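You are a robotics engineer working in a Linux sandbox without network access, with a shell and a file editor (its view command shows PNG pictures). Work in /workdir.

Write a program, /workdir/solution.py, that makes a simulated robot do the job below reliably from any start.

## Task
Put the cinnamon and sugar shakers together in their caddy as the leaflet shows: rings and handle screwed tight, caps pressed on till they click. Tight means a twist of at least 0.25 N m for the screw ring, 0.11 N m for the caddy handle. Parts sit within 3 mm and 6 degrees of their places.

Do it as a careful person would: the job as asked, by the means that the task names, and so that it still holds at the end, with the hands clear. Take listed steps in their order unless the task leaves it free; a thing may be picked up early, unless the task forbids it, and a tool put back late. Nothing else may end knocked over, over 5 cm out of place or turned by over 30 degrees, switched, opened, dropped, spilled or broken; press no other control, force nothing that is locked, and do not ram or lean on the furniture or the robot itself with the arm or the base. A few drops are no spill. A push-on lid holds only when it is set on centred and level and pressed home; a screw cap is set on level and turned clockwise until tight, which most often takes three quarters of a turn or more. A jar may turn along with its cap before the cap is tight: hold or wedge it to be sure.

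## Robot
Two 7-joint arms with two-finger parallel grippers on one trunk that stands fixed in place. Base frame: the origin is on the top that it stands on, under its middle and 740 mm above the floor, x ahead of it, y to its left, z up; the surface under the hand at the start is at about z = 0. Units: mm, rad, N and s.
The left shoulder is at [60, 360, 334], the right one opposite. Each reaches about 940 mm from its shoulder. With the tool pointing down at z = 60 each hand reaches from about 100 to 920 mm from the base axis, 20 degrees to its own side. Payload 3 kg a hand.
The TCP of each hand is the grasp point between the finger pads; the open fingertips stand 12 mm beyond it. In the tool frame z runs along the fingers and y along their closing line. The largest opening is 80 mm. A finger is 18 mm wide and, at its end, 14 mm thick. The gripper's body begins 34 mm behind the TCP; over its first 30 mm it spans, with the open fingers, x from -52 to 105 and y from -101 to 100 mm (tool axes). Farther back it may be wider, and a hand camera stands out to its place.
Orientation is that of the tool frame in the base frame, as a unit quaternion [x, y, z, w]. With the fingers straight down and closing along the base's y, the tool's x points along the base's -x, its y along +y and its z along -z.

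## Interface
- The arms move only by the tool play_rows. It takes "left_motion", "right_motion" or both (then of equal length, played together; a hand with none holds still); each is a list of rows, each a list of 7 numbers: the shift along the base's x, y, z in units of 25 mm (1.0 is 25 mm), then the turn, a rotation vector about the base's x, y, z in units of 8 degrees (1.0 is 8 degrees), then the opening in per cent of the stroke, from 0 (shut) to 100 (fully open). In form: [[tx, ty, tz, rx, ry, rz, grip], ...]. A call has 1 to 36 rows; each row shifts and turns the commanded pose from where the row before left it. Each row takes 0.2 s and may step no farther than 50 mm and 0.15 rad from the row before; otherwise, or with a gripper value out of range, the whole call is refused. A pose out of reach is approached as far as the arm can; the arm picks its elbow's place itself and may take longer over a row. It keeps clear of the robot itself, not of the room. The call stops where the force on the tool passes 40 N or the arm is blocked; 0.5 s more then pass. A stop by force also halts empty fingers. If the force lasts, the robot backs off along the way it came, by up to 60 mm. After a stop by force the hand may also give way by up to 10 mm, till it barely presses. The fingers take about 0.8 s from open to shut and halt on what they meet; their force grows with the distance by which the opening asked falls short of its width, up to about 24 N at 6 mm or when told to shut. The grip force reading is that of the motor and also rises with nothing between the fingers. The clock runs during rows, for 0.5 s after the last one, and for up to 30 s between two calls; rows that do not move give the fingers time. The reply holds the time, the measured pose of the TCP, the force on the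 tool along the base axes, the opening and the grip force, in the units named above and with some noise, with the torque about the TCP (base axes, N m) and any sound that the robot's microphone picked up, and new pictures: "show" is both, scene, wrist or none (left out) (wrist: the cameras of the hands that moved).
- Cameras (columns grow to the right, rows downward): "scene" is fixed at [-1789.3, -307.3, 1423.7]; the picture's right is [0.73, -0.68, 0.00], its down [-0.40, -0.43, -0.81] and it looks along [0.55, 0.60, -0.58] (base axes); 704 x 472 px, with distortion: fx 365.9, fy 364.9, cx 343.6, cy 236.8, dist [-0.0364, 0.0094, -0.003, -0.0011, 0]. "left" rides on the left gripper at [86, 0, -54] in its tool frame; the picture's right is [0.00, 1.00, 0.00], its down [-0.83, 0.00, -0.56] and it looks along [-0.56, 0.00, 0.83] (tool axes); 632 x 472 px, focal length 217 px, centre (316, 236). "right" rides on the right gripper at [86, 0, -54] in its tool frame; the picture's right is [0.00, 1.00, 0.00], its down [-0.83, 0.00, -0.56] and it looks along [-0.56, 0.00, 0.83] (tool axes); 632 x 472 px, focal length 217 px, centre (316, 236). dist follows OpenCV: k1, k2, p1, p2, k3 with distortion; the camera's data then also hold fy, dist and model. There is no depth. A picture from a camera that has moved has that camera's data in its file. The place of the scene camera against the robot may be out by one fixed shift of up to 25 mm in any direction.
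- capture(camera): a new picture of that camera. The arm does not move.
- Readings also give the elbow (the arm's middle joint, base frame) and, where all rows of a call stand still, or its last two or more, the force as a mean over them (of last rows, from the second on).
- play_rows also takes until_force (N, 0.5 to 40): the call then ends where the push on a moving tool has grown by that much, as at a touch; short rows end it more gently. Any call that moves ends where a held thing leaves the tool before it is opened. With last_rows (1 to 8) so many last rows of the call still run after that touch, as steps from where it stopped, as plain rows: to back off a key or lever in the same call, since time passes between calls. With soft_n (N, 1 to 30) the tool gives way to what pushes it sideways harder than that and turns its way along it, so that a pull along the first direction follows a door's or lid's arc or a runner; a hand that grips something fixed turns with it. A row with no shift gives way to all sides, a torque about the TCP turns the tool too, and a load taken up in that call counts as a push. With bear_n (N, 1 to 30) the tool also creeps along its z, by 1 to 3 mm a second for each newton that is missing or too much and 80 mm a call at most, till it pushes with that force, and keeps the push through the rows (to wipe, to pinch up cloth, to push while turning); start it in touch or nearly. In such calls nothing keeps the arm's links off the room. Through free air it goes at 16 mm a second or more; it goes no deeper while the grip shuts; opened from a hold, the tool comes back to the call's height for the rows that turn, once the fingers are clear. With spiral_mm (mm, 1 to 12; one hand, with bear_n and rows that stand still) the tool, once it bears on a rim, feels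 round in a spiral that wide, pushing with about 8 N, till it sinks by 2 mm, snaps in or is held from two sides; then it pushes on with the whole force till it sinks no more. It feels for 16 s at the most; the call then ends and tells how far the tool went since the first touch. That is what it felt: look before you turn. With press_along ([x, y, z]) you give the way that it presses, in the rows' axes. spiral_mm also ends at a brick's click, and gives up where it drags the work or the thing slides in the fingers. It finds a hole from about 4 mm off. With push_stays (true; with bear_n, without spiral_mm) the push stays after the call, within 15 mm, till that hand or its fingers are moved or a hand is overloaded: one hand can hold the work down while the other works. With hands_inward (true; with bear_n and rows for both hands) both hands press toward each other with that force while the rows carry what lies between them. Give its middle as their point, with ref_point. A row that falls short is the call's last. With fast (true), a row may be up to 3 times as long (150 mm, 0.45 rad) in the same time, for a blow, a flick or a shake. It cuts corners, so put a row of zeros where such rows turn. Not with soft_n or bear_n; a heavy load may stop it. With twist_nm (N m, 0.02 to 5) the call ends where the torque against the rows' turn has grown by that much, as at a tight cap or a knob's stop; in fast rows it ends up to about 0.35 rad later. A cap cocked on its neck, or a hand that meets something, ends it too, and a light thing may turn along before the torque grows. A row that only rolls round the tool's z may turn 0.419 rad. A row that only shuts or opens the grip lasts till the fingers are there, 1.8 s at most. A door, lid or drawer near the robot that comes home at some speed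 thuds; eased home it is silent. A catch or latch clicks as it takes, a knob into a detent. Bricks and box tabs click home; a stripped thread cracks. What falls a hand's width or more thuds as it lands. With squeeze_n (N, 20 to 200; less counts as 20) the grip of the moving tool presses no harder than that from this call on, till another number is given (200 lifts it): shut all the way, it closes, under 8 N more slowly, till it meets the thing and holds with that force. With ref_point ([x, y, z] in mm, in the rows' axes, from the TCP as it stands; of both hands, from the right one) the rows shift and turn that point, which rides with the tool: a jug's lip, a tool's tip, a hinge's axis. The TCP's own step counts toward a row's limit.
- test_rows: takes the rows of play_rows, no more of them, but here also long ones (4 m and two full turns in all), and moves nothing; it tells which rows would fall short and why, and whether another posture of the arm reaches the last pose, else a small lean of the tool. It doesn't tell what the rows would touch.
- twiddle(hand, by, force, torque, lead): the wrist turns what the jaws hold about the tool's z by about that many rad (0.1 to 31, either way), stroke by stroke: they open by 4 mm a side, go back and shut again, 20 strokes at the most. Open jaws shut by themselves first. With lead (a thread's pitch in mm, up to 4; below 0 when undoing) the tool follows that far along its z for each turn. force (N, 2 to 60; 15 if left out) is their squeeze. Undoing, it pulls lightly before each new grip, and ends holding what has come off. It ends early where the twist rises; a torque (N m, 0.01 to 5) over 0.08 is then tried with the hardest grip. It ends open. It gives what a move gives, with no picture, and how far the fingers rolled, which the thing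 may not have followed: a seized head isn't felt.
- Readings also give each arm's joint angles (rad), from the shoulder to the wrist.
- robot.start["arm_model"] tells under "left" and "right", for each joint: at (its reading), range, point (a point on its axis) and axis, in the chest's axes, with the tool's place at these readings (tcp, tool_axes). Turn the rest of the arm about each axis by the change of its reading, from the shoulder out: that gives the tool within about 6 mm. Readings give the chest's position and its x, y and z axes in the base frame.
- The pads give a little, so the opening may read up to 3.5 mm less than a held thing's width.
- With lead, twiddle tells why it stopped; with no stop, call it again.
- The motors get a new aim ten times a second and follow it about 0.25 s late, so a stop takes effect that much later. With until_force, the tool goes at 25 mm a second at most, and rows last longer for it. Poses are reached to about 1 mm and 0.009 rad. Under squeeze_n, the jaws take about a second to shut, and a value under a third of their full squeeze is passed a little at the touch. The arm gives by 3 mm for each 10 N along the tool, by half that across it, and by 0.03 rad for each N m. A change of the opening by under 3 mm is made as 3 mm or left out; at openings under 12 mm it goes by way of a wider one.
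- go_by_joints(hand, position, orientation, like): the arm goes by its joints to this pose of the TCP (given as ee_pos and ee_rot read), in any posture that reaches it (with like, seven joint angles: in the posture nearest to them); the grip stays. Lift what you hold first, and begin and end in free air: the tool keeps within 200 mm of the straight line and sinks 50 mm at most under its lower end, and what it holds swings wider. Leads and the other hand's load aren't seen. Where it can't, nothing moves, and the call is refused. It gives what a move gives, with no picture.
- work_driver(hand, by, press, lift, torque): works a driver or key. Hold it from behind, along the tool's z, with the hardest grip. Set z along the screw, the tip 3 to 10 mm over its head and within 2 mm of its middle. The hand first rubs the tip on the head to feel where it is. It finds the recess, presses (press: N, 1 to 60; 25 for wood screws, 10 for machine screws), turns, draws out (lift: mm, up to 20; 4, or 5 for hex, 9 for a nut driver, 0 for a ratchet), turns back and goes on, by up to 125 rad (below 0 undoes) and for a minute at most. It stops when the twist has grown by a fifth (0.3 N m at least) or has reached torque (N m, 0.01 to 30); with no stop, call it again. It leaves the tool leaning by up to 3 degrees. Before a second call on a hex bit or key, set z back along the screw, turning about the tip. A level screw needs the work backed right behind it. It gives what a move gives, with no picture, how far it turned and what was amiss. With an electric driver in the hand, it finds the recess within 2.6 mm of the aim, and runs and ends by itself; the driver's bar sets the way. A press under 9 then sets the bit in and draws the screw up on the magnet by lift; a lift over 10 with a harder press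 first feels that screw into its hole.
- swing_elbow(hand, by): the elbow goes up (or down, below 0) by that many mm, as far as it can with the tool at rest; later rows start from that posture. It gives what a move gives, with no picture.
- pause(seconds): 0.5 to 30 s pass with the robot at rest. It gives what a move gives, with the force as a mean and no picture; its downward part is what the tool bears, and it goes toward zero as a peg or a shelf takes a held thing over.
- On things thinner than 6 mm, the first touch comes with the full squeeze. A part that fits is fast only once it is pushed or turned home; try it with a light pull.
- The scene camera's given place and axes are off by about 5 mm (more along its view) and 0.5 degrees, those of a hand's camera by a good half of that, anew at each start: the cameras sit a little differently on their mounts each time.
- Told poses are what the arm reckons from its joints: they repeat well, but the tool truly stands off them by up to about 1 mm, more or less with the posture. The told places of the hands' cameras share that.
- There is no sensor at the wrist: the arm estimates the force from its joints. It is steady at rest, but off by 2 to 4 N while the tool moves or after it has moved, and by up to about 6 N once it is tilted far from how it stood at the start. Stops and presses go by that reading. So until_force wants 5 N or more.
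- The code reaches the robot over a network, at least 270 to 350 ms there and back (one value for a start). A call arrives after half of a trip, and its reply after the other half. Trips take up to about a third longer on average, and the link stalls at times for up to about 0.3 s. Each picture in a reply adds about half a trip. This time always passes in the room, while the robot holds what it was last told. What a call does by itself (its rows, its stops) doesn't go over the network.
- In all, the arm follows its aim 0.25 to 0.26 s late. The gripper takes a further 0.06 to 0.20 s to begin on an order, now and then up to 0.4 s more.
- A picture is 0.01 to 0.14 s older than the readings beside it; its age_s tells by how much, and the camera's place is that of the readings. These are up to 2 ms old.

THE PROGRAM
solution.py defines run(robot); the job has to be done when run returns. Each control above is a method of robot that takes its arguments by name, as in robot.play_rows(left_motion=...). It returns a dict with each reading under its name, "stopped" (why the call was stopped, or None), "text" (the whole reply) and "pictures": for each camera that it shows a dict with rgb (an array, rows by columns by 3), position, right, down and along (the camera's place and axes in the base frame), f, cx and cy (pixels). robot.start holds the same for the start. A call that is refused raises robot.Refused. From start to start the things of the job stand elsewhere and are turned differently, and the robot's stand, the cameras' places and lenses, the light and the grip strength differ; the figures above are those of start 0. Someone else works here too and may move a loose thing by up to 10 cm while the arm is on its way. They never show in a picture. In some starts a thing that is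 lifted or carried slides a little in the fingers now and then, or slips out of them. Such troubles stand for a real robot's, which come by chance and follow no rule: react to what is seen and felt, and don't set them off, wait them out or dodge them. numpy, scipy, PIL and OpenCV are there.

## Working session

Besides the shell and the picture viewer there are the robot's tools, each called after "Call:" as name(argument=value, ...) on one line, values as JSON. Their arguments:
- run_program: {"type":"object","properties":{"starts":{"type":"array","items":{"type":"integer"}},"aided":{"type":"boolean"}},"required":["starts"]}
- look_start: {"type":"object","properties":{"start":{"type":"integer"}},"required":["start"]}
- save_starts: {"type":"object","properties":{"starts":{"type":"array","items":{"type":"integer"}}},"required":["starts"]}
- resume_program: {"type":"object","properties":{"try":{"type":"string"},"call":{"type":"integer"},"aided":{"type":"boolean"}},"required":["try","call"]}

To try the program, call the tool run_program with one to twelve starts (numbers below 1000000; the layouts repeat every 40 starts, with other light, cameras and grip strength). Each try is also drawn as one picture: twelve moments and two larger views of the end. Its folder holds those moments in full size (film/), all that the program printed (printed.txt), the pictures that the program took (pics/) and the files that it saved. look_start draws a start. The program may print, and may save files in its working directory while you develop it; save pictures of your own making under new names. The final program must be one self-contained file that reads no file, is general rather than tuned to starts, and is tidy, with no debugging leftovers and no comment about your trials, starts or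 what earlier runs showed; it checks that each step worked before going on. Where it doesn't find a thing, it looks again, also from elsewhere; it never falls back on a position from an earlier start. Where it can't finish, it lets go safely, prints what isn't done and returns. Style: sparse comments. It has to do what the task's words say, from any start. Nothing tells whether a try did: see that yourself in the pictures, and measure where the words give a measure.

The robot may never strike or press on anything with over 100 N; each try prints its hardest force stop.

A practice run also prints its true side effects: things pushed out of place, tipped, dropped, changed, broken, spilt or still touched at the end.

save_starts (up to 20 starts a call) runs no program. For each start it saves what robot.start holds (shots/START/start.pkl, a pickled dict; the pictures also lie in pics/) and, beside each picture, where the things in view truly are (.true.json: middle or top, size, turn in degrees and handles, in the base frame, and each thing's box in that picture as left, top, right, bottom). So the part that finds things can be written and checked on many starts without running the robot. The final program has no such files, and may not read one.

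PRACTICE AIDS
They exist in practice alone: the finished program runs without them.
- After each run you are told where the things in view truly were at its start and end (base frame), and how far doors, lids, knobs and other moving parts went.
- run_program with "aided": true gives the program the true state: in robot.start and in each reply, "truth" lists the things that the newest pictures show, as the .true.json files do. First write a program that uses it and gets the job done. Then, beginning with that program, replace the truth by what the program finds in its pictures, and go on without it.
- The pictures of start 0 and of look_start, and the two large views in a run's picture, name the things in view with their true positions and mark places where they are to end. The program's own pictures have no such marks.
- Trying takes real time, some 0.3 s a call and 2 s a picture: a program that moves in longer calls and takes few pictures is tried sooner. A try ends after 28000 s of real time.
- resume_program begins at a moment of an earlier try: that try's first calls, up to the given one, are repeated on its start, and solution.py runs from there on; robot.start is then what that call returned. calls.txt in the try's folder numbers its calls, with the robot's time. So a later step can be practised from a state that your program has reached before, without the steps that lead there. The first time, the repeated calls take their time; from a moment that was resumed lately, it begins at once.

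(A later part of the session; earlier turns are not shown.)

```bash
cd /workdir && cat src/a_base.py
```

```text
"""Assemble the cinnamon and sugar shakers in their caddy, using two arms and their wrist cameras.

Lengths are in mm and angles in rad. A pose is [x, y, z, yaw, tilt]: the jaws always close along
a level line, and a positive tilt swings the fingers from straight down toward the camera's side.
"""
from collections import Counter
from copy import copy
from dataclasses import dataclass
from functools import lru_cache
from itertools import chain, islice, product
from operator import itemgetter

import cv2
import numpy as np
from scipy.spatial.transform import Rotation

rad = np.radians
norm = np.linalg.norm
first_item = itemgetter(0)
UP = np.array([0., 0., 1.])


class Trouble(Exception):
    """A step did not work out."""


def spin(axis, angle):
    return Rotation.from_rotvec(np.multiply.outer(angle, axis)).as_matrix()


def axes(pose):
    return spin(UP, pose[..., 3]) @ spin((0., 1., 0.), pose[..., 4]) @ np.diag([-1., 1., -1.])


def moved(pose, shift=(0, 0, 0), yaw=0.):
    out = np.array(pose, float)
    out[..., :3] += shift
    out[..., 3] += yaw
    return out


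def spaced(goals, step, turn):
    """Poses at most a step and a turn apart that lead from the first goal through the others."""
    poses = []
    for start, goal in zip(goals, goals[1:]):
        count = max(1, np.ceil(norm(goal[:3] - start[:3]) / step), np.ceil(norm(goal[3:] - start[3:]) / turn))
        poses += list(np.linspace(start, goal, int(count) + 1)[1:])
    return np.array(poses)


def heading(angle):
    return np.stack([np.cos(angle), np.sin(angle), np.zeros_like(angle)], -1)


def wrap(angle):
    return (angle + np.pi) % (2 * np.pi) - np.pi


def circle(radius, z, count=16):
    return radius * heading(np.arange(count) * 2 * np.pi / count) + z * UP


# ---------------------------------------------------------------- the things

@dataclass(frozen=True)
class Kind:
    stack: tuple = ()   # solid discs (radius, from z, to z) above its foot
    block: tuple = ()   # half length, half width and height, if it is a block
    rims: tuple = ()    # sharp circles (radius, z, x)
    bands: tuple = ()   # printed circles, which tell its ends apart when it lies on its side
    rests: tuple = ()   # pitches in degrees at which it may lie after a fall
    grip: float = 0     # height at which it is held
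    width: float = 0    # opening of the jaws on it
    opening: float = 0  # opening of the jaws round it
    seat: float = 0     # height of its foot once it is set in its place
    entry: float = 0    # how far above that it can catch

    @property
    def height(self):
        return (self.block or self.stack[-1])[2]

    @property
    def sag(self):
        """How far it may slide down in the jaws and still be held."""
        return float(np.clip(self.height - self.grip, 4, 22))


WELL_OFFSET, WELL_RADIUS, STUD_TOP = 45., 26.5, 38.
RING_HOME, RING_PITCH = 78.5, 3.
HANDLE_STOWED, HANDLE_HOME, HANDLE_PITCH = 5., 25.5, 1.25
KNOB_HEIGHT, KNOB_WIDTH = 131., 28.
JAR = Kind(((25, 0, 70), (24, 70, 82)), rims=((24, 82, 0), (21.2, 82, 0), (25, 0, 0)),
           bands=((25, 20, 0), (25, 24, 0), (25, 61, 0), (25, 66, 0)),
           rests=(90,), grip=60, width=50, opening=67, seat=8, entry=18)
SIEVE = Kind(((21, 0, 6), (24, 6, 8), (18.3, 8, 21.5), (16.6, 21.5, 23)),
             rims=((24, 8, 0), (18.3, 21.5, 0), (16.6, 23.2, 0), (18.4, 8, 0), (20.8, 0, 0), (23.9, 6, 0)),
             rests=(113, 180), grip=21, width=36, opening=56, seat=84, entry=6)
RING = Kind(((27.8, 0, 15),), rims=((27.8, 15, 0), (19.4, 14.7, 0), (27.6, 0, 0), (24.6, 0, 0)),
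            rests=(90, 180), grip=14.5, width=56, opening=73, seat=83, entry=24)
CAP = Kind(((22, 0, 16),), rims=((21.9, 15.7, 0), (22, 0, 0), (19, 0, 0)),
           rests=(90, 180), grip=14.5, width=44, opening=61, seat=96, entry=11)
HANDLE = Kind(((6, 0, 18), (4.6, 18, 123), (13.8, 123, 140.3), (9, 140.3, 143)),
              rims=((13.7, 140.3, 0), (13.6, 123, 0)),
              rests=(76, 86.5, 100), grip=112, width=9.5, opening=45, seat=30, entry=8)
HOLDER = Kind(block=(25, 25, 30), rims=((10, 30, 0),))
CADDY = Kind(block=(82, 38, 26), rims=((WELL_RADIUS, 26, -WELL_OFFSET), (WELL_RADIUS, 26, WELL_OFFSET)),
             grip=24, width=37, opening=54)


@lru_cache
def sharp_edges(kind, lying):
    """Points on the rims and corners, and the tangents there."""
    points, tangents = [np.empty((0, 3))], [np.empty((0, 3))]
    for radius, z, x in kind.rims + kind.bands * lying:
        points.append(circle(radius, z, 48) + [x, 0, 0])
        tangents.append(np.roll(circle(1, 0, 48), -12, axis=0))
    if kind.block:
        corners = np.array([[-1, -1, 1], [1, -1, 1], [1, 1, 1], [-1, 1, 1]]) * kind.block
        for corner, following in zip(corners, np.roll(corners, 1, axis=0)):
            for end in (following, corner * [1, 1, 0]):
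                length = norm(end - corner)
                points.append(np.linspace(corner, end, int(length / 4))[1:-1])
                tangents.append(0 * points[-1] + (end - corner) / length)
    return np.vstack(points), np.vstack(tangents)


@dataclass(eq=False)
class Thing:
    """Its pos is the middle of its foot; its pitch leans its axis from upright toward its yaw."""
    name: str
    kind: Kind
    pos: np.ndarray
    yaw: float = 0.
    pitch: float = 0.
    on: "Thing" = None

    @property
    def frame(self):
        cos, sin, up, out = np.cos(self.yaw), np.sin(self.yaw), np.cos(self.pitch), np.sin(self.pitch)
        return np.array([[cos * up, -sin, cos * out], [sin * up, cos, sin * out], [-out, 0, up]])

    @property
    def axis(self):
        return self.frame[:, 2]

    @property
    def middle(self):
        return self.pos + self.axis * self.kind.height / 2

    @property
    def base(self):
        return self if self.on is None else self.on.base

    @property
    def lying(self):
        return bool(0 < self.pitch < np.pi)

    @property
    def lift(self):
        """How far it has to rise before it may move sideways."""
        return 14 + self.kind.sag + (0 if self.on is None else 25 if self.on.kind is HOLDER else self.kind.entry)

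    def laid(self, point, pitch):
        """A copy that rests on the table at that pitch, with its middle over the point."""
        thing = Thing(self.name, self.kind, 0 * UP, self.yaw, pitch)
        thing.pos = np.r_[(point - thing.middle)[:2], -thing.outline()[:, 2].min()]
        return thing

    def prisms(self):
        """Rows of x, y, yaw, half length, half width, rounding, top, taper."""
        rows, axis = [], self.axis
        up, out = abs(axis[2]), np.hypot(*axis[:2])
        for radius, low, high in self.kind.stack:
            (x, y, z), half = self.pos + axis * (low + high) / 2, (high - low) / 2
            rows.append((x, y, self.yaw, half * out, radius * (1 - up), radius * up, z + half * up + radius * out, 0))
        if self.kind.block:
            rows.append((*self.pos[:2], self.yaw, *self.kind.block[:2], 0, self.kind.block[2], 0))
        if self.kind is CADDY:
            rows.append((*self.pos[:2], 0, 0, 0, 3, STUD_TOP, 0))
        return rows

    def outline(self):
        """Points on its skin, from its foot, in the base's axes."""
        if self.kind.block:
            return np.mgrid[-1:1:13j, -1:1:7j, 0:1:2j].reshape(3, -1).T * self.kind.block @ self.frame.T
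        return np.vstack([circle(radius, z, 12) for radius, low, high in self.kind.stack
                          for z in np.linspace(low, high, int(high - low) // 25 + 2)]) @ self.frame.T

    def edges(self, eye):
        """Points and tangents of its sharp edges and of its contours as seen from the eye, in its own frame."""
        points, tangents = ([part] for part in sharp_edges(self.kind, self.lying))
        x, y, _ = (eye - self.pos) @ self.frame
        for radius, low, high in self.kind.stack:
            if np.hypot(x, y) > 1.5 * radius:
                for side in np.array([-1, 1]) * np.arccos(radius / np.hypot(x, y)):
                    points.append(radius * heading(np.arctan2(y, x) + side) + np.outer(np.arange(low + 3, high - 2, 4), UP))
                    tangents.append(0 * points[-1] + UP)
        points, tangents = np.vstack(points), np.vstack(tangents)
        if self.kind is HANDLE and not self.pitch:
            sharp = (points[:, 2] < 140) | ((points[:, :2] * ([x, y] - points[:, :2])).sum(1) < 0)
            return points[sharp], tangents[sharp]
        return points, tangents

    def hides(self, points, eye):
        """Which of the points it hides from the eye."""
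        start, ray = (points - self.pos) @ self.frame, (eye - points) @ self.frame + 1e-9
        hidden = np.zeros(len(points), bool)
        for radius, low, high in self.kind.stack:
            enter, leave = np.sort((np.array([[low + .3], [high - .3]]) - start[:, 2]) / ray[:, 2], axis=0).clip(0, 1)
            nearest = np.clip(-(start * ray)[:, :2].sum(1) / (ray ** 2)[:, :2].sum(1), enter, leave)
            hidden |= (leave > enter) & (norm((start + nearest[:, None] * ray)[:, :2], axis=1) < radius - .3)
        if self.kind.block:
            high = np.array(self.kind.block) - .3
            enter, leave = np.sort([(high * [-1, -1, 0] - start) / ray, (high - start) / ray], axis=0).clip(0, 1)
            hidden |= leave.min(1) > enter.max(1)
        return hidden

    def rests_on(self, other):
        return self.on is not None and (self.on is other or self.on.rests_on(other))


def prism_gap(points, prisms):
    gap = np.full(points.shape[:-1], np.inf, np.float32)
    px, py, pz = np.moveaxis(points.astype(np.float32), -1, 0)
    for x, y, yaw, length, width, rounding, top, taper in np.float32(prisms):
        cos, sin = np.cos(yaw), np.sin(yaw)
        u = np.abs((px - x) * cos + (py - y) * sin) - length + taper * np.minimum(pz, top)
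        v = np.abs((py - y) * cos - (px - x) * sin) - width
        side = np.hypot(np.maximum(u, 0), np.maximum(v, 0)) + np.minimum(np.maximum(u, v), 0) - rounding
        above = pz - top
        gap = np.minimum(gap, np.hypot(np.maximum(side, 0), np.maximum(above, 0))
                         + np.minimum(np.maximum(side, above), 0))
    return gap


class Room:
    """What the hands have to keep clear of."""
    CORNER, SHAPE, CELL = np.array([-60., -800., 0.]), (360, 900), 2.
    CHART = CORNER + CELL * np.moveaxis(np.indices((*SHAPE, 1))[..., 0], 0, -1)
    CLUTTER_TOP = 42

    def __init__(self):
        self.things = {}
        self.fixed = [(0, 0, 0, 0, 0, 50, 100, 0), (5, 0, 0, 75, 26, 0, 130, 0),
                      (-5, 0, 0, 0, 0, 24, 900, 0), (790, 0, 0, 100, 2000, 0, 2000, 0)]
        for y in (-360, 360):
            self.fixed += [(60, y, 0, 0, 0, 74, 50, 0), (60, y, 0, 0, 0, 62, 390, 0),
                           (-10, y, 0, 80, 95, 0, 70, 0)]
        self.leaflets, self.sheets = [], []
        self.clutter = np.full(self.SHAPE, 1e3)

    @classmethod
    def window(cls, point, radius):
        """The part of the chart round a point."""
        middle = ((point - cls.CORNER)[:2] / cls.CELL).clip(0, cls.SHAPE).astype(int)
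        return tuple(slice(max(0, at - int(radius / cls.CELL)), at + int(radius / cls.CELL)) for at in middle)

    def add_leaflet(self, foot, yaw):
        x, y, _ = foot + 137 * heading(yaw)
        self.leaflets.append((x, y, yaw, 139, 212, 0, 267, .51))
        corners = np.array([[depth, side, z] for depth, z in ((0, 0), (137, 265), (274, 0)) for side in (-210, 210)])
        self.sheets.append(foot + corners @ spin(UP, yaw).T)

    def mark_clutter(self, bare):
        """Whatever is neither bare table nor known is kept clear of as well."""
        unknown = (bare < .25) & (prism_gap(self.CHART, self.fixed + self.leaflets) > 45)
        unknown = cv2.morphologyEx(np.uint8(unknown), cv2.MORPH_OPEN, np.ones((4, 4), np.uint8))
        self.clutter = self.CELL * cv2.distanceTransform(1 - unknown, cv2.DIST_L2, 5)

    def gap(self, points, skip=()):
        """Distance of each point from the nearest obstacle, the table aside."""
        prisms = [row for t in self.things.values() if t not in skip for row in t.prisms()]
        cell = np.clip(((points - self.CORNER)[..., :2] / self.CELL + .5).astype(int), 0, np.array(self.SHAPE) - 1)
        clutter = np.hypot(self.clutter[cell[..., 0], cell[..., 1]], np.maximum(points[..., 2] - self.CLUTTER_TOP, 0))
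        return np.minimum(prism_gap(points, self.fixed + self.leaflets + prisms), clutter)


# ---------------------------------------------------------------- the robot's shape

HAND_BOXES = np.array([
    [[-21, -103, -100], [21, 103, -34]], [[-33, -38, -112], [33, 38, -75]],
    [[-55, -17, -82], [-20, 17, -43]], [[75, -14, -80], [109, 14, -47]],
    [[25, -14, -100], [80, 14, -68]], [[-25, -95, -160], [25, 95, -112]]], float)


def finger_points(opening):
    z = np.array([12, 4, -4, -12, -20, -28.])
    outer = np.interp(z, [-25, 0, 12], [30, 16, 14])
    one = np.vstack([np.c_[x + 0 * z, opening / 2 + share * outer, z] for x in (-9, 9) for share in (0, .5, 1)])
    return np.stack([one, one * [1, -1, 1]])


@lru_cache
def hand_points(opening):
    skin = [finger_points(opening).reshape(-1, 3)]
    for low, high in HAND_BOXES:
        ticks = [np.linspace(a, b, int(np.ceil((b - a) / 19)) + 1) for a, b in zip(low, high)]
        grid = np.stack(np.meshgrid(*ticks), -1).reshape(-1, 3)
        skin.append(grid[((grid == low) | (grid == high)).any(1)])
    return np.vstack(skin)


def placed(points, poses):
    """Points of the tool's frame, in the base's, for each pose."""
    return points @ np.swapaxes(axes(poses), -1, -2) + poses[..., None, :3]


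def ball_gap(points, centres, radii):
    return (norm(points[..., :, None, :] - centres[..., None, :, :], axis=-1) - radii).min(-1)


class Arm:
    RADII = np.array([75, 65, 65, 65, 72, 62, 60, 58, 58, 58, 58, 56, 50.])
    UPPER, LOWER = slice(0, 4), slice(4, None)

    def __init__(self, start, side):
        model = start["arm_model"][side]
        chest, origin = np.array(start["chest axes"]).T, np.array(start["chest position"])
        self.at = np.array(model["at"])
        self.low, self.high = np.array(model["range"]).T
        self.points = np.array(model["point"]) @ chest.T + origin
        self.joints = np.array(model["axis"]) @ chest.T
        self.joints /= norm(self.joints, axis=1, keepdims=True)
        self.tcp = chest @ model["tcp"] + origin
        self.tool = Rotation.from_matrix(chest @ np.array(model["tool_axes"]).T).as_matrix()
        self.base = self.points[0] * [1, 1, 0]
        self.sense = np.sign(self.joints[0, 2])

    def bearing(self, point):
        return np.arctan2(point[..., 1] - self.base[1], point[..., 0] - self.base[0])

    def forward(self, q):
        rot, shift = np.tile(np.eye(3), (len(q), 1, 1)), np.zeros((len(q), 3))
        points, joints = [], []
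        for i in range(7):
            points.append(rot @ self.points[i] + shift)
            joints.append(rot @ self.joints[i])
            rot = rot @ spin(self.joints[i], q[:, i] - self.at[i])
            shift = points[-1] - rot @ self.points[i]
        return rot @ self.tcp + shift, rot @ self.tool, np.stack(points, 1), np.stack(joints, 1)

    def solve(self, poses, q=None, steps=45):
        """Joint angles for the poses, and which of them are reached well inside the joints' ranges."""
        want = axes(poses)
        if q is None:
            bearing = self.bearing(poses[:, :3] - 150 * want[:, :, 2])
            q = np.tile([0, 0, 0, 2.1, 0, 1.1, 0.], (len(poses), 1))
            q[:, 0], q[:, 6] = self.sense * bearing, self.sense * (bearing - poses[:, 3])
        middle, half = (self.low + self.high) / 2, (self.high - self.low) / 2
        for step in range(steps):
            tcp, tool, points, joints = self.forward(q)
            error = np.c_[(poses[:, :3] - tcp) / 400, Rotation.from_matrix(want @ tool.swapaxes(1, 2)).as_rotvec()]
            jac_t = np.concatenate([np.cross(joints, tcp[:, None] - points) / 400, joints], 2)
            jac = jac_t.swapaxes(1, 2)
            ease = (-.25 * ((q - middle) / half) ** 7 * (step < steps - 8))[..., None]
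            change = (jac_t @ np.linalg.solve(jac @ jac_t + 1e-3 * np.eye(6), error[..., None] - jac @ ease)
                      + ease)[..., 0]
            q = np.clip(q + change / np.maximum(1, np.abs(change).max(1, keepdims=True) / .4), self.low, self.high)
        inside = np.minimum(q - self.low, self.high - q) > [.15, .1, .15, .05, .15, .15, .3]
        return q, (norm(error, axis=1) < .004) & inside.all(1) & (q[:, 3] > .65)

    def balls(self, q):
        """Centres of the spheres that wrap the links."""
        tcp, tool, points, joints = self.forward(q)
        shoulder, upper, elbow, wrist = (points[:, i] for i in (1, 2, 3, 5))
        centres = [shoulder + (upper - shoulder) * k for k in (0, .3, .6, .9)]
        centres += [elbow + (wrist - elbow) * k for k in (0, .25, .5, .75)]
        centres += [wrist + 60 * joints[:, 5], wrist - 60 * joints[:, 5], wrist]
        centres += [tcp - back * tool[:, :, 2] for back in (207, 150)]
        return np.stack(centres, 1)
```

```bash
cd /workdir && cat src/f_job.py | head -420
```

```text
# ---------------------------------------------------------------- the job

class Job(Looker):
    @staticmethod
    def seat(part, under):
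        """The part as it is to stand on the other."""
        foot = np.r_[under.pos[:2], part.kind.seat]
        if part.kind is JAR:
            foot += (1 if part.name.startswith("sugar") else -1) * WELL_OFFSET * heading(under.yaw)
        return Thing(part.name, part.kind, foot, on=under)

    def spots(self, part, avoid):
        """The part as it may be set down on the table: upright, as near to that as a turn of the wrist gets it, or as it lies."""
        pitches = {max(0., part.pitch - RIGHTING), part.pitch}
        return [[Thing(part.name, part.kind, spot + part.laid(spot, pitch).pos * UP, 0., pitch)
                 for spot in self.planner.free_spots(part, avoid)] for pitch in sorted(pitches)]

    def approach(self, part, choices, failed):
        """Hover over the part in a stance from which it can be brought to one of the goals, the earlier lists first."""
        for goals, planner in product(choices, (self.planner, self.planner.thorough())):
            for goal in goals[:6 if planner is self.planner else 2]:
                for _, take, put in islice(planner.transfers(part, goal), 16):
                    if sum(norm((take.pose - pose) * [1, 1, 1, 30, 30]) < 10 for pose in failed) > 1:
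                        continue
                    way = planner.route(take, put, part, goal)
                    if (way and self.take_stance(take, backed(take.pose, 70.), jaw_widths(part)[1])
                            and take.hand.can_follow(take.pose, *way[:-1:len(way) // 10 + 1], way[-1], put.pose)):
                        return take, put, goal, way
        return None

    def bring(self, part, place=None, avoid=(), depth=0):
        """Take the part and set it in its place or, without one, aside. A fallen part is stood up first."""
        detours, failed = depth, []
        for _ in range(20):
            self.find_lost()
            fallen = part.pitch and part.kind is not HANDLE
            choices = self.spots(part, avoid) if fallen or not place else \
                [[self.seat(part, place.on) if place.on else place]]
            try:
                plan = self.approach(part, choices, failed)
                if not plan:
                    detours += 1
                    if detours > 3 or not choices[0] or not self.make_way(part, choices[0][0], depth + 1):
                        break
                elif self.grasp(part, plan[0]) and self.deliver(part, *plan[1:]) and not fallen:
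                    return
            except Trouble as trouble:
                print(f"Trying again with the {part.name}: {trouble}")
                failed += [hand.load.taken if hand.load else hand.pose for hand in self.hands]
                self.recover()
        raise Trouble(f"the {part.name} could not be brought to its place")

    def make_way(self, part, goal, depth):
        """Do something about a part that cannot be brought to the goal from where it is; False if nothing helps."""
        if self.clear_for(part, goal, depth):
            return True
        if goal.on and part.kind is not HANDLE:
            self.bring(part, depth=depth)
            return True
        return not part.on and self.drag_out(part)

    def clear_for(self, part, goal, depth):
        """Move the loose parts aside that keep the hand from bringing this one to the goal."""
        bare = self.planner.without([t for t in self.planner.loose() if t is not part])
        options = []
        for cost, take, put in bare.transfers(part, goal):
            poses = np.array([take.pose, put.pose, backed(take.pose, 40.)])
            points = placed(hand_points(jaw_widths(part)[1]), poses).reshape(-1, 3)
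            in_way = self.planner.in_way(points, part)
            if in_way:
                options.append((cost + 6 * len(in_way), in_way, points))
        _, in_way, points = min(options, key=first_item, default=(0, [], None))
        for thing in in_way:
            self.bring(thing, avoid=np.vstack([points, goal.pos + goal.outline()]), depth=depth)
        return bool(in_way)

    def drag_out(self, part):
        """Slide a part out of a corner where no hand can take it properly."""
        for stance, end, opening in self.planner.thorough().drags(part):
            hand, expected = stance.hand, part.pos
            if self.take_stance(stance, backed(stance.pose, 70.), opening):
                if self.spot(hand, part) and norm(part.pos - expected) < 6:
                    self.reach_in(hand, moved(stance.pose, part.pos - expected))
                    hand.jaws(0)
                    hand.move(moved(end, part.pos - expected), step=5)
                    part.pos = (expected + hand.pose[:3] - stance.pose[:3]) * [1, 1, 0]
                    self.let_go(hand, opening)
                    self.spot(hand, part)
                return True
        return False

    @staticmethod
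    def reach_in(hand, pose):
        """Go the last stretch along the fingers, gently."""
        hand.travel(backed(pose, 45.))
        if (hand.move(pose, step=5, until_force=8) and hand.move(pose, step=2, until_force=8)
                and norm(hand.tcp - pose[:3]) > 2):
            raise Trouble("the fingers met something on their way")

    @staticmethod
    def close_on(hand, name, width):
        if abs(hand.jaws(0) + 1 - width) > 3.5:
            raise Trouble(f"the jaws missed the {name} and stand {hand.opening:.0f} mm apart")

    @staticmethod
    def let_go(hand, opening):
        hand.jaws(opening)
        hand.move(backed(hand.pose, 70.), step=18)

    def grasp(self, part, take):
        """Look once more, then close the jaws on the part; False if it has gone elsewhere."""
        hand, expected = take.hand, copy(part)
        if not self.spot(hand, part):
            return False
        width, opening = jaw_widths(part)
        shift = np.subtract(*[self.planner.grip_point(thing, take.pose[4]) for thing in (part, expected)])
        turned = wrap(part.yaw - expected.yaw) if part.kind.block or part.lying else 0.
        pose = moved(take.pose, shift, turned)
        if (norm(shift) > 12 or abs(turned) > .15 or not self.planner.thorough().is_clear(
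                take, [backed(pose, 70.), pose], opening, skip=self.planner.tower(part) + [part])):
            return False
        self.reach_in(hand, pose)
        self.close_on(hand, part.name, width)
        hand.settle(1)
        hand.load = Load.of(part, hand.pose)
        part.on = None
        return True

    @staticmethod
    def unload(hand, goal):
        """Note that the part has left the hand: into its seat, if it was over that, or else onto the table."""
        load, part, hand.load = hand.load, hand.load.part, None
        part.pos = (hand.tcp + hand.tool @ (load.foot + load.axis * part.kind.height / 2)) * [1, 1, 0]
        part.yaw, part.pitch = load.origin.yaw + hand.pose[3] - load.taken[3], 0.
        if goal.on and norm((part.pos - goal.pos)[:2]) < 15:
            part.pos, part.on = goal.pos.copy(), goal.on

    def check_load(self, hand, goal):
        """Keep track of the part in hand, and make sure that it is still there."""
        part = hand.load.part
        part.pos = hand.tcp + hand.tool @ hand.load.foot
        if hand.opening < .8 * jaw_widths(hand.load.origin)[0] - 2:
            self.unload(hand, goal)
            self.lost.append(part)
            raise Trouble("it slipped out of the fingers")

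    def carry(self, hand, goal, *poses, step=24):
        stopped = hand.move(*poses, step=step, turn=.1)
        self.check_load(hand, goal)
        if stopped or norm(hand.tcp - poses[-1][:3]) > 15:
            raise Trouble(stopped or "the way is out of reach")

    def deliver(self, part, put, goal, way):
        """Carry the part along the way and set it down; True if it is then seen to stand there."""
        hand, under = put.hand, goal.on
        self.carry(hand, goal, np.r_[hand.pose[:2], way[0][2:]], step=10)
        self.carry(hand, goal, *way[1:])
        for _ in range(3):
            if under:
                part.pitch = 0.
                if not self.inspect(hand, under) or norm(self.seat(part, under).pos - goal.pos) > 15:
                    raise Trouble(f"the {under.name} is not where it was")
                goal = self.seat(part, under)
            if self.lower(hand, goal, put.pose):
                break
            self.carry(hand, goal, np.r_[hand.pose[:2], max(way[-1][2], hand.pose[2] + 20), hand.pose[3:]], step=12)
            self.carry(hand, goal, np.r_[way[-1][:2], hand.pose[2:]], step=12)
        else:
            raise Trouble("it does not go into its seat")
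        self.release(hand, goal)
        return self.spot(hand, part) and (not under or norm(part.pos - self.seat(part, under).pos) < 4)

    @staticmethod
    def touch_down(hand, pose, enough):
        """Sink toward a little under the pose till the load touches; twice, should it stop above that height."""
        for _ in range(2):
            if hand.tcp[2] > enough:
                hand.move(moved(pose, -6 * UP), step=1.6, until_force=6, free=False)
                log("touch", hand.tcp - pose[:3])

    def lower(self, hand, goal, stance_pose):
        """Lower the load until it touches; True if it is then in its seat."""
        kind, pose = goal.kind, hand.load.pose(goal.pos, *stance_pose[3:])
        entry = kind.entry if goal.on else 6
        above = np.r_[pose[:2], max(hand.pose[2], pose[2] + entry + 7), pose[3:]]
        self.carry(hand, goal, above, step=14)
        hand.settle(1)
        hand.move(above, moved(pose, (entry + 6) * UP), step=4, until_force=8, free=False)
        self.check_load(hand, goal)
        caught = pose[2] + min(entry / 2, 4.5)
        self.touch_down(hand, pose, caught)
        self.check_load(hand, goal)
        if goal.on and hand.tcp[2] > caught:
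            if kind is HANDLE:
                return self.tap_round(hand, goal, pose)
            hand.still(3, bear_n=8, spiral_mm=4, press_along=[0, 0, -1])
            hand.settle(1)
            log("felt", hand.tcp - pose[:3])
            self.check_load(hand, goal)
        return not goal.on or pose[2] - 3 < hand.tcp[2] < caught

    def tap_round(self, hand, goal, pose):
        """Tap the handle's foot on the stud at places round about, till it sinks over it."""
        top = hand.tcp[2]
        for shift in chain(circle(1.1, 0, 6), circle(2.2, 0, 12), circle(3.3, 0, 18)):
            hand.move(np.r_[hand.pose[:2], top + 3, pose[3:]], np.r_[pose[:2] + shift[:2], top + 3, pose[3:]],
                      step=5, free=False)
            self.touch_down(hand, np.r_[hand.pose[:2], top - HANDLE.entry, pose[3:]], top + 1)
            self.check_load(hand, goal)
            if abs(top - HANDLE.entry - hand.tcp[2]) < 2:
                return True
        return False

    def release(self, hand, goal):
        opening = jaw_widths(hand.load.origin)[1]
        self.unload(hand, goal)
        self.let_go(hand, opening)

    def put_back(self, hand):
        """Return the part in hand to where it was taken from."""
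        load, origin = hand.load, hand.load.origin
        start, end = moved(hand.pose, 30 * UP), moved(load.pose(origin.pos, *load.taken[3:]), (origin.lift + 10) * UP)
        way = self.planner.thorough().carry(Stance(hand, hand.pose, hand.q), start, end, end, load)
        self.carry(hand, origin, *(way or [start, raised(hand, start, 300)[0], raised(hand, end, 300)[0], end]))
        self.lower(hand, origin, load.taken)
        self.release(hand, origin)
        self.spot(hand, load.part)

    def recover(self):
        """Set down whatever is held and draw the hands back, the one that lies flat last."""
        for hand in sorted(self.hands, key=lambda hand: hand.pose[4]):
            try:
                if hand.load:
                    return self.put_back(hand)
            except Trouble:
                if hand.load:
                    hand.move(moved(hand.pose, -hand.pose[2] * UP), step=4, until_force=6)
                    self.lost.append(hand.load.part)
                    return self.release(hand, hand.load.origin)
            if hand.pose[2] < 200:
                hand.jaws(max(hand.grip, hand.opening + 16))
                hand.move(moved(hand.pose, 70 * UP) if hand.pose[4] > 1.1 else backed(hand.pose, 70.), step=18)

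    def persist(self, step, *things):
        for tries_left in (2, 1, 0):
            try:
                self.find_lost()
                return step(*things)
            except Trouble as trouble:
                if not tries_left:
                    raise
                print(f"Trying again: {trouble}")
                self.recover()

    def place_caddy(self):
        """Both hands need room round the shakers later; move the caddy while it is empty."""
        caddy = self.things["caddy"]
        for _ in range(3):
            if self.planner.station_cost(caddy) + max(0, -caddy.pos[1] - 220) / 10 < 11:
                return
            stations = self.planner.stations(caddy)
            if not stations:
                return
            station, in_way = stations[0]
            outline = station.pos + 1.3 * station.outline()
            for thing in in_way:
                self.bring(thing, avoid=outline)
            self.bring(caddy, station)

    def hover(self, stances, part, opening):
        """Take the first of the stances that can be reached, short of the part, and look at it."""
        for stance in stances[:4]:
            if self.take_stance(stance, backed(stance.pose, 70.), opening):
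                expected = part.pos
                if not self.spot(stance.hand, part) or norm(part.pos - expected) > 12:
                    raise Trouble(f"the {part.name} is not where it was")
                return stance.hand, moved(stance.pose, part.pos - expected)
        raise Trouble(f"no hand can get at the {part.name}")

    def run_down(self, ring):
        """Spin the ring down its thread with one hand, till the shaker turns along."""
        run = self.planner.sweep(ring, self.planner.tower(ring)) or []
        hand, start = self.hover(run[:1], ring, 68.)
        window, turned = run[0].pose[3] - run[-1].pose[3], 0.
        self.reach_in(hand, start)
        while turned < rad(640):
            top = moved(start, -min(4.5, RING_PITCH * turned / (2 * np.pi)) * UP)
            hand.travel(top, turn=.145)
            self.close_on(hand, ring.name, RING.width)
            hand.move(moved(top, -1.5 * UP), moved(top, -(1.5 + RING_PITCH * window / (2 * np.pi)) * UP, -window),
                      twist_nm=.5, free=False)
            turned += max(top[3] - hand.pose[3], rad(30))
            log("stroke", np.degrees(top[3] - hand.pose[3]).round(), hand.read("ft_torque"))
            hand.jaws(68)
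        self.let_go(hand, 68)
        ring.pos[2] = RING_HOME
        if not self.spot(hand, ring):
            raise Trouble("the ring does not sit on its shaker")

    def tighten(self, ring):
        """Hold the shaker with one hand and turn its ring tight with the other."""
        tower = self.planner.tower(ring)
        jar = next(t for t in tower if t.kind is JAR)
        duets = self.planner.duets(jar, tower)
        if not duets:
            for _, hold, run in self.planner.without(self.planner.loose()).duets(jar, tower)[:1]:
                points = placed(hand_points(72.), np.array([s.pose for s in (hold, *run)])).reshape(-1, 3)
                for thing in self.planner.in_way(points):
                    self.bring(thing, avoid=points)
            duets = self.planner.duets(jar, tower)
        for _, hold, run in duets[:6]:
            holder, turner = hold.hand, run[0].hand
            if not self.take_stance(hold, moved(hold.pose, 70 * UP), 76.):
                continue
            if holder.move(hold.pose, step=5, until_force=9):
                holder.move(hold.pose, step=3, until_force=9)
            if (norm(holder.tcp - hold.pose[:3]) < 3
                    and self.take_stance(run[0], backed(run[0].pose, 70.), 70., tower, hold)):
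                break
            holder.travel(moved(holder.pose, 70 * UP), step=18)
        else:
            raise Trouble("no room for both hands at the shaker")
        if turner.move(run[0].pose, step=5, until_force=9):
            turner.move(run[0].pose, step=3, until_force=9)
        self.close_on(holder, jar.name, JAR.width)
        tight = self.twist(ring, holder, turner, run)
        holder.jaws(76)
        turner.travel(backed(turner.pose, 70.), step=18)
        self.withdraw(turner, hold)
        self.park(turner)
        holder.travel(moved(holder.pose, 70 * UP), step=18)
        if not tight:
            raise Trouble("the ring does not come tight")

    def twist(self, ring, holder, turner, run):
        """Turn stroke by stroke; True once both arms have borne the twist of a tight ring."""
        def strain():
            return np.array([-holder.read("ft_torque")[2], turner.read("ft_torque")[2]])

        proof = 0
        for _ in range(50):
            turner.travel(run[0].pose)
            self.close_on(turner, ring.name, RING.width)
            slack, twists = strain(), [-1, -1, -1]
            stopped = turner.move(run[-1].pose, turn=.02, twist_nm=.4, free=False)
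            log("turn", np.degrees(run[0].pose[3] - turner.pose[3]).round(1), strain() - slack, bool(stopped))
            while stopped and turner.pose[3] > run[-1].pose[3] and max(twists[:-2]) - .03 < twists[-1] < .5:
                turner.move(moved(turner.pose, yaw=-rad(1.2)), free=False)
                twists.append((strain() - slack).mean())
                log("more", strain() - slack)
            borne = strain()
            turner.jaws(68)
            borne -= strain()
            log("released", borne)
            proof += int(borne.min() > .25 and borne.mean() > .3) + int(borne.min() > .32 and borne.mean() > .38)
            if proof > 1:
                return True
        return False

    def upright_stances(self, point, opening, skip):
        stances = [stance for hand in self.hands for stance in self.planner.stances(hand, point, [0], opening, skip)]
        return sorted(stances, key=lambda s: s.cost + abs(s.q[6] + .8) + 3 * (s.hand.pose[2] > 300))

    def press(self, cap):
        """Push the cap home with the closed fingertips."""
        hand, pose = self.hover(self.upright_stances(cap.pos + 28 * UP, 0., self.planner.tower(cap)), cap, 60.)
        hand.jaws(0)
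        hand.travel(moved(pose, 9 * UP), step=18)
        hand.move(moved(pose, -5 * UP), step=1.6, until_force=6, free=False)
        for depth in (6, 3, 3, 2):
            stopped = hand.move(moved(hand.pose, -depth * UP), step=1.5, free=False)
            log("press", hand.tcp, hand.read("wrist_force"), [h.heard_click for h in self.hands])
            if stopped or any(h.heard_click for h in self.hands):
                break
        hand.travel(moved(pose, 70 * UP), step=18)
        hand.jaws(60)
        if not (self.spot(hand, cap) and any(h.heard_click for h in self.hands)):
            raise Trouble(f"the {cap.name} has not clicked")

    def screw_handle(self, handle):
        """Run the handle down, then turn it tight while pressing the caddy onto the table."""
        hand, pose = self.hover(self.upright_stances(handle.pos + KNOB_HEIGHT * UP, 48., [handle]), handle, 48.)
        self.reach_in(hand, pose)
        any(hand.twiddle(by=30, force=15, torque=.14, lead=HANDLE_PITCH) for _ in range(3))
        handle.pos[2], proof = HANDLE_HOME, 0
        for _ in range(8):
            hand.travel(np.r_[handle.pos + KNOB_HEIGHT * UP, pose[3:]])
            self.close_on(hand, handle.name, KNOB_WIDTH)
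            hand.move(moved(hand.pose, -5 * UP), free=False)
            slack = hand.read("ft_torque")[2]
            for _ in range(5):
                if hand.read("ft_torque")[2] - slack < .3:
                    hand.move(moved(hand.pose, yaw=-rad(4)), free=False)
                    log("more", hand.read("ft_torque")[2] - slack, hand.read("wrist_force"))
            borne = hand.read("ft_torque")[2]
            hand.jaws(48)
            log("released", borne - hand.read("ft_torque")[2])
            proof += borne - hand.read("ft_torque")[2] > .2
            if proof > 1:
                break
        self.let_go(hand, 48)
        if not self.spot(hand, handle) or proof < 2:
            raise Trouble("the handle does not come tight")

    def assemble(self):
        self.survey()
        self.persist(self.place_caddy)
        things, caddy = self.things, self.things["caddy"]
        tops = [caddy, caddy]
        for kind, names in PARTS.items():
            for side, name in enumerate(names):
                part = things[name]
                for hand in self.hands:
                    hand.heard_click = False
                self.bring(part, self.seat(part, tops[side]))
                tops[side] = part
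                if kind is RING:
                    self.persist(self.run_down, part)
```

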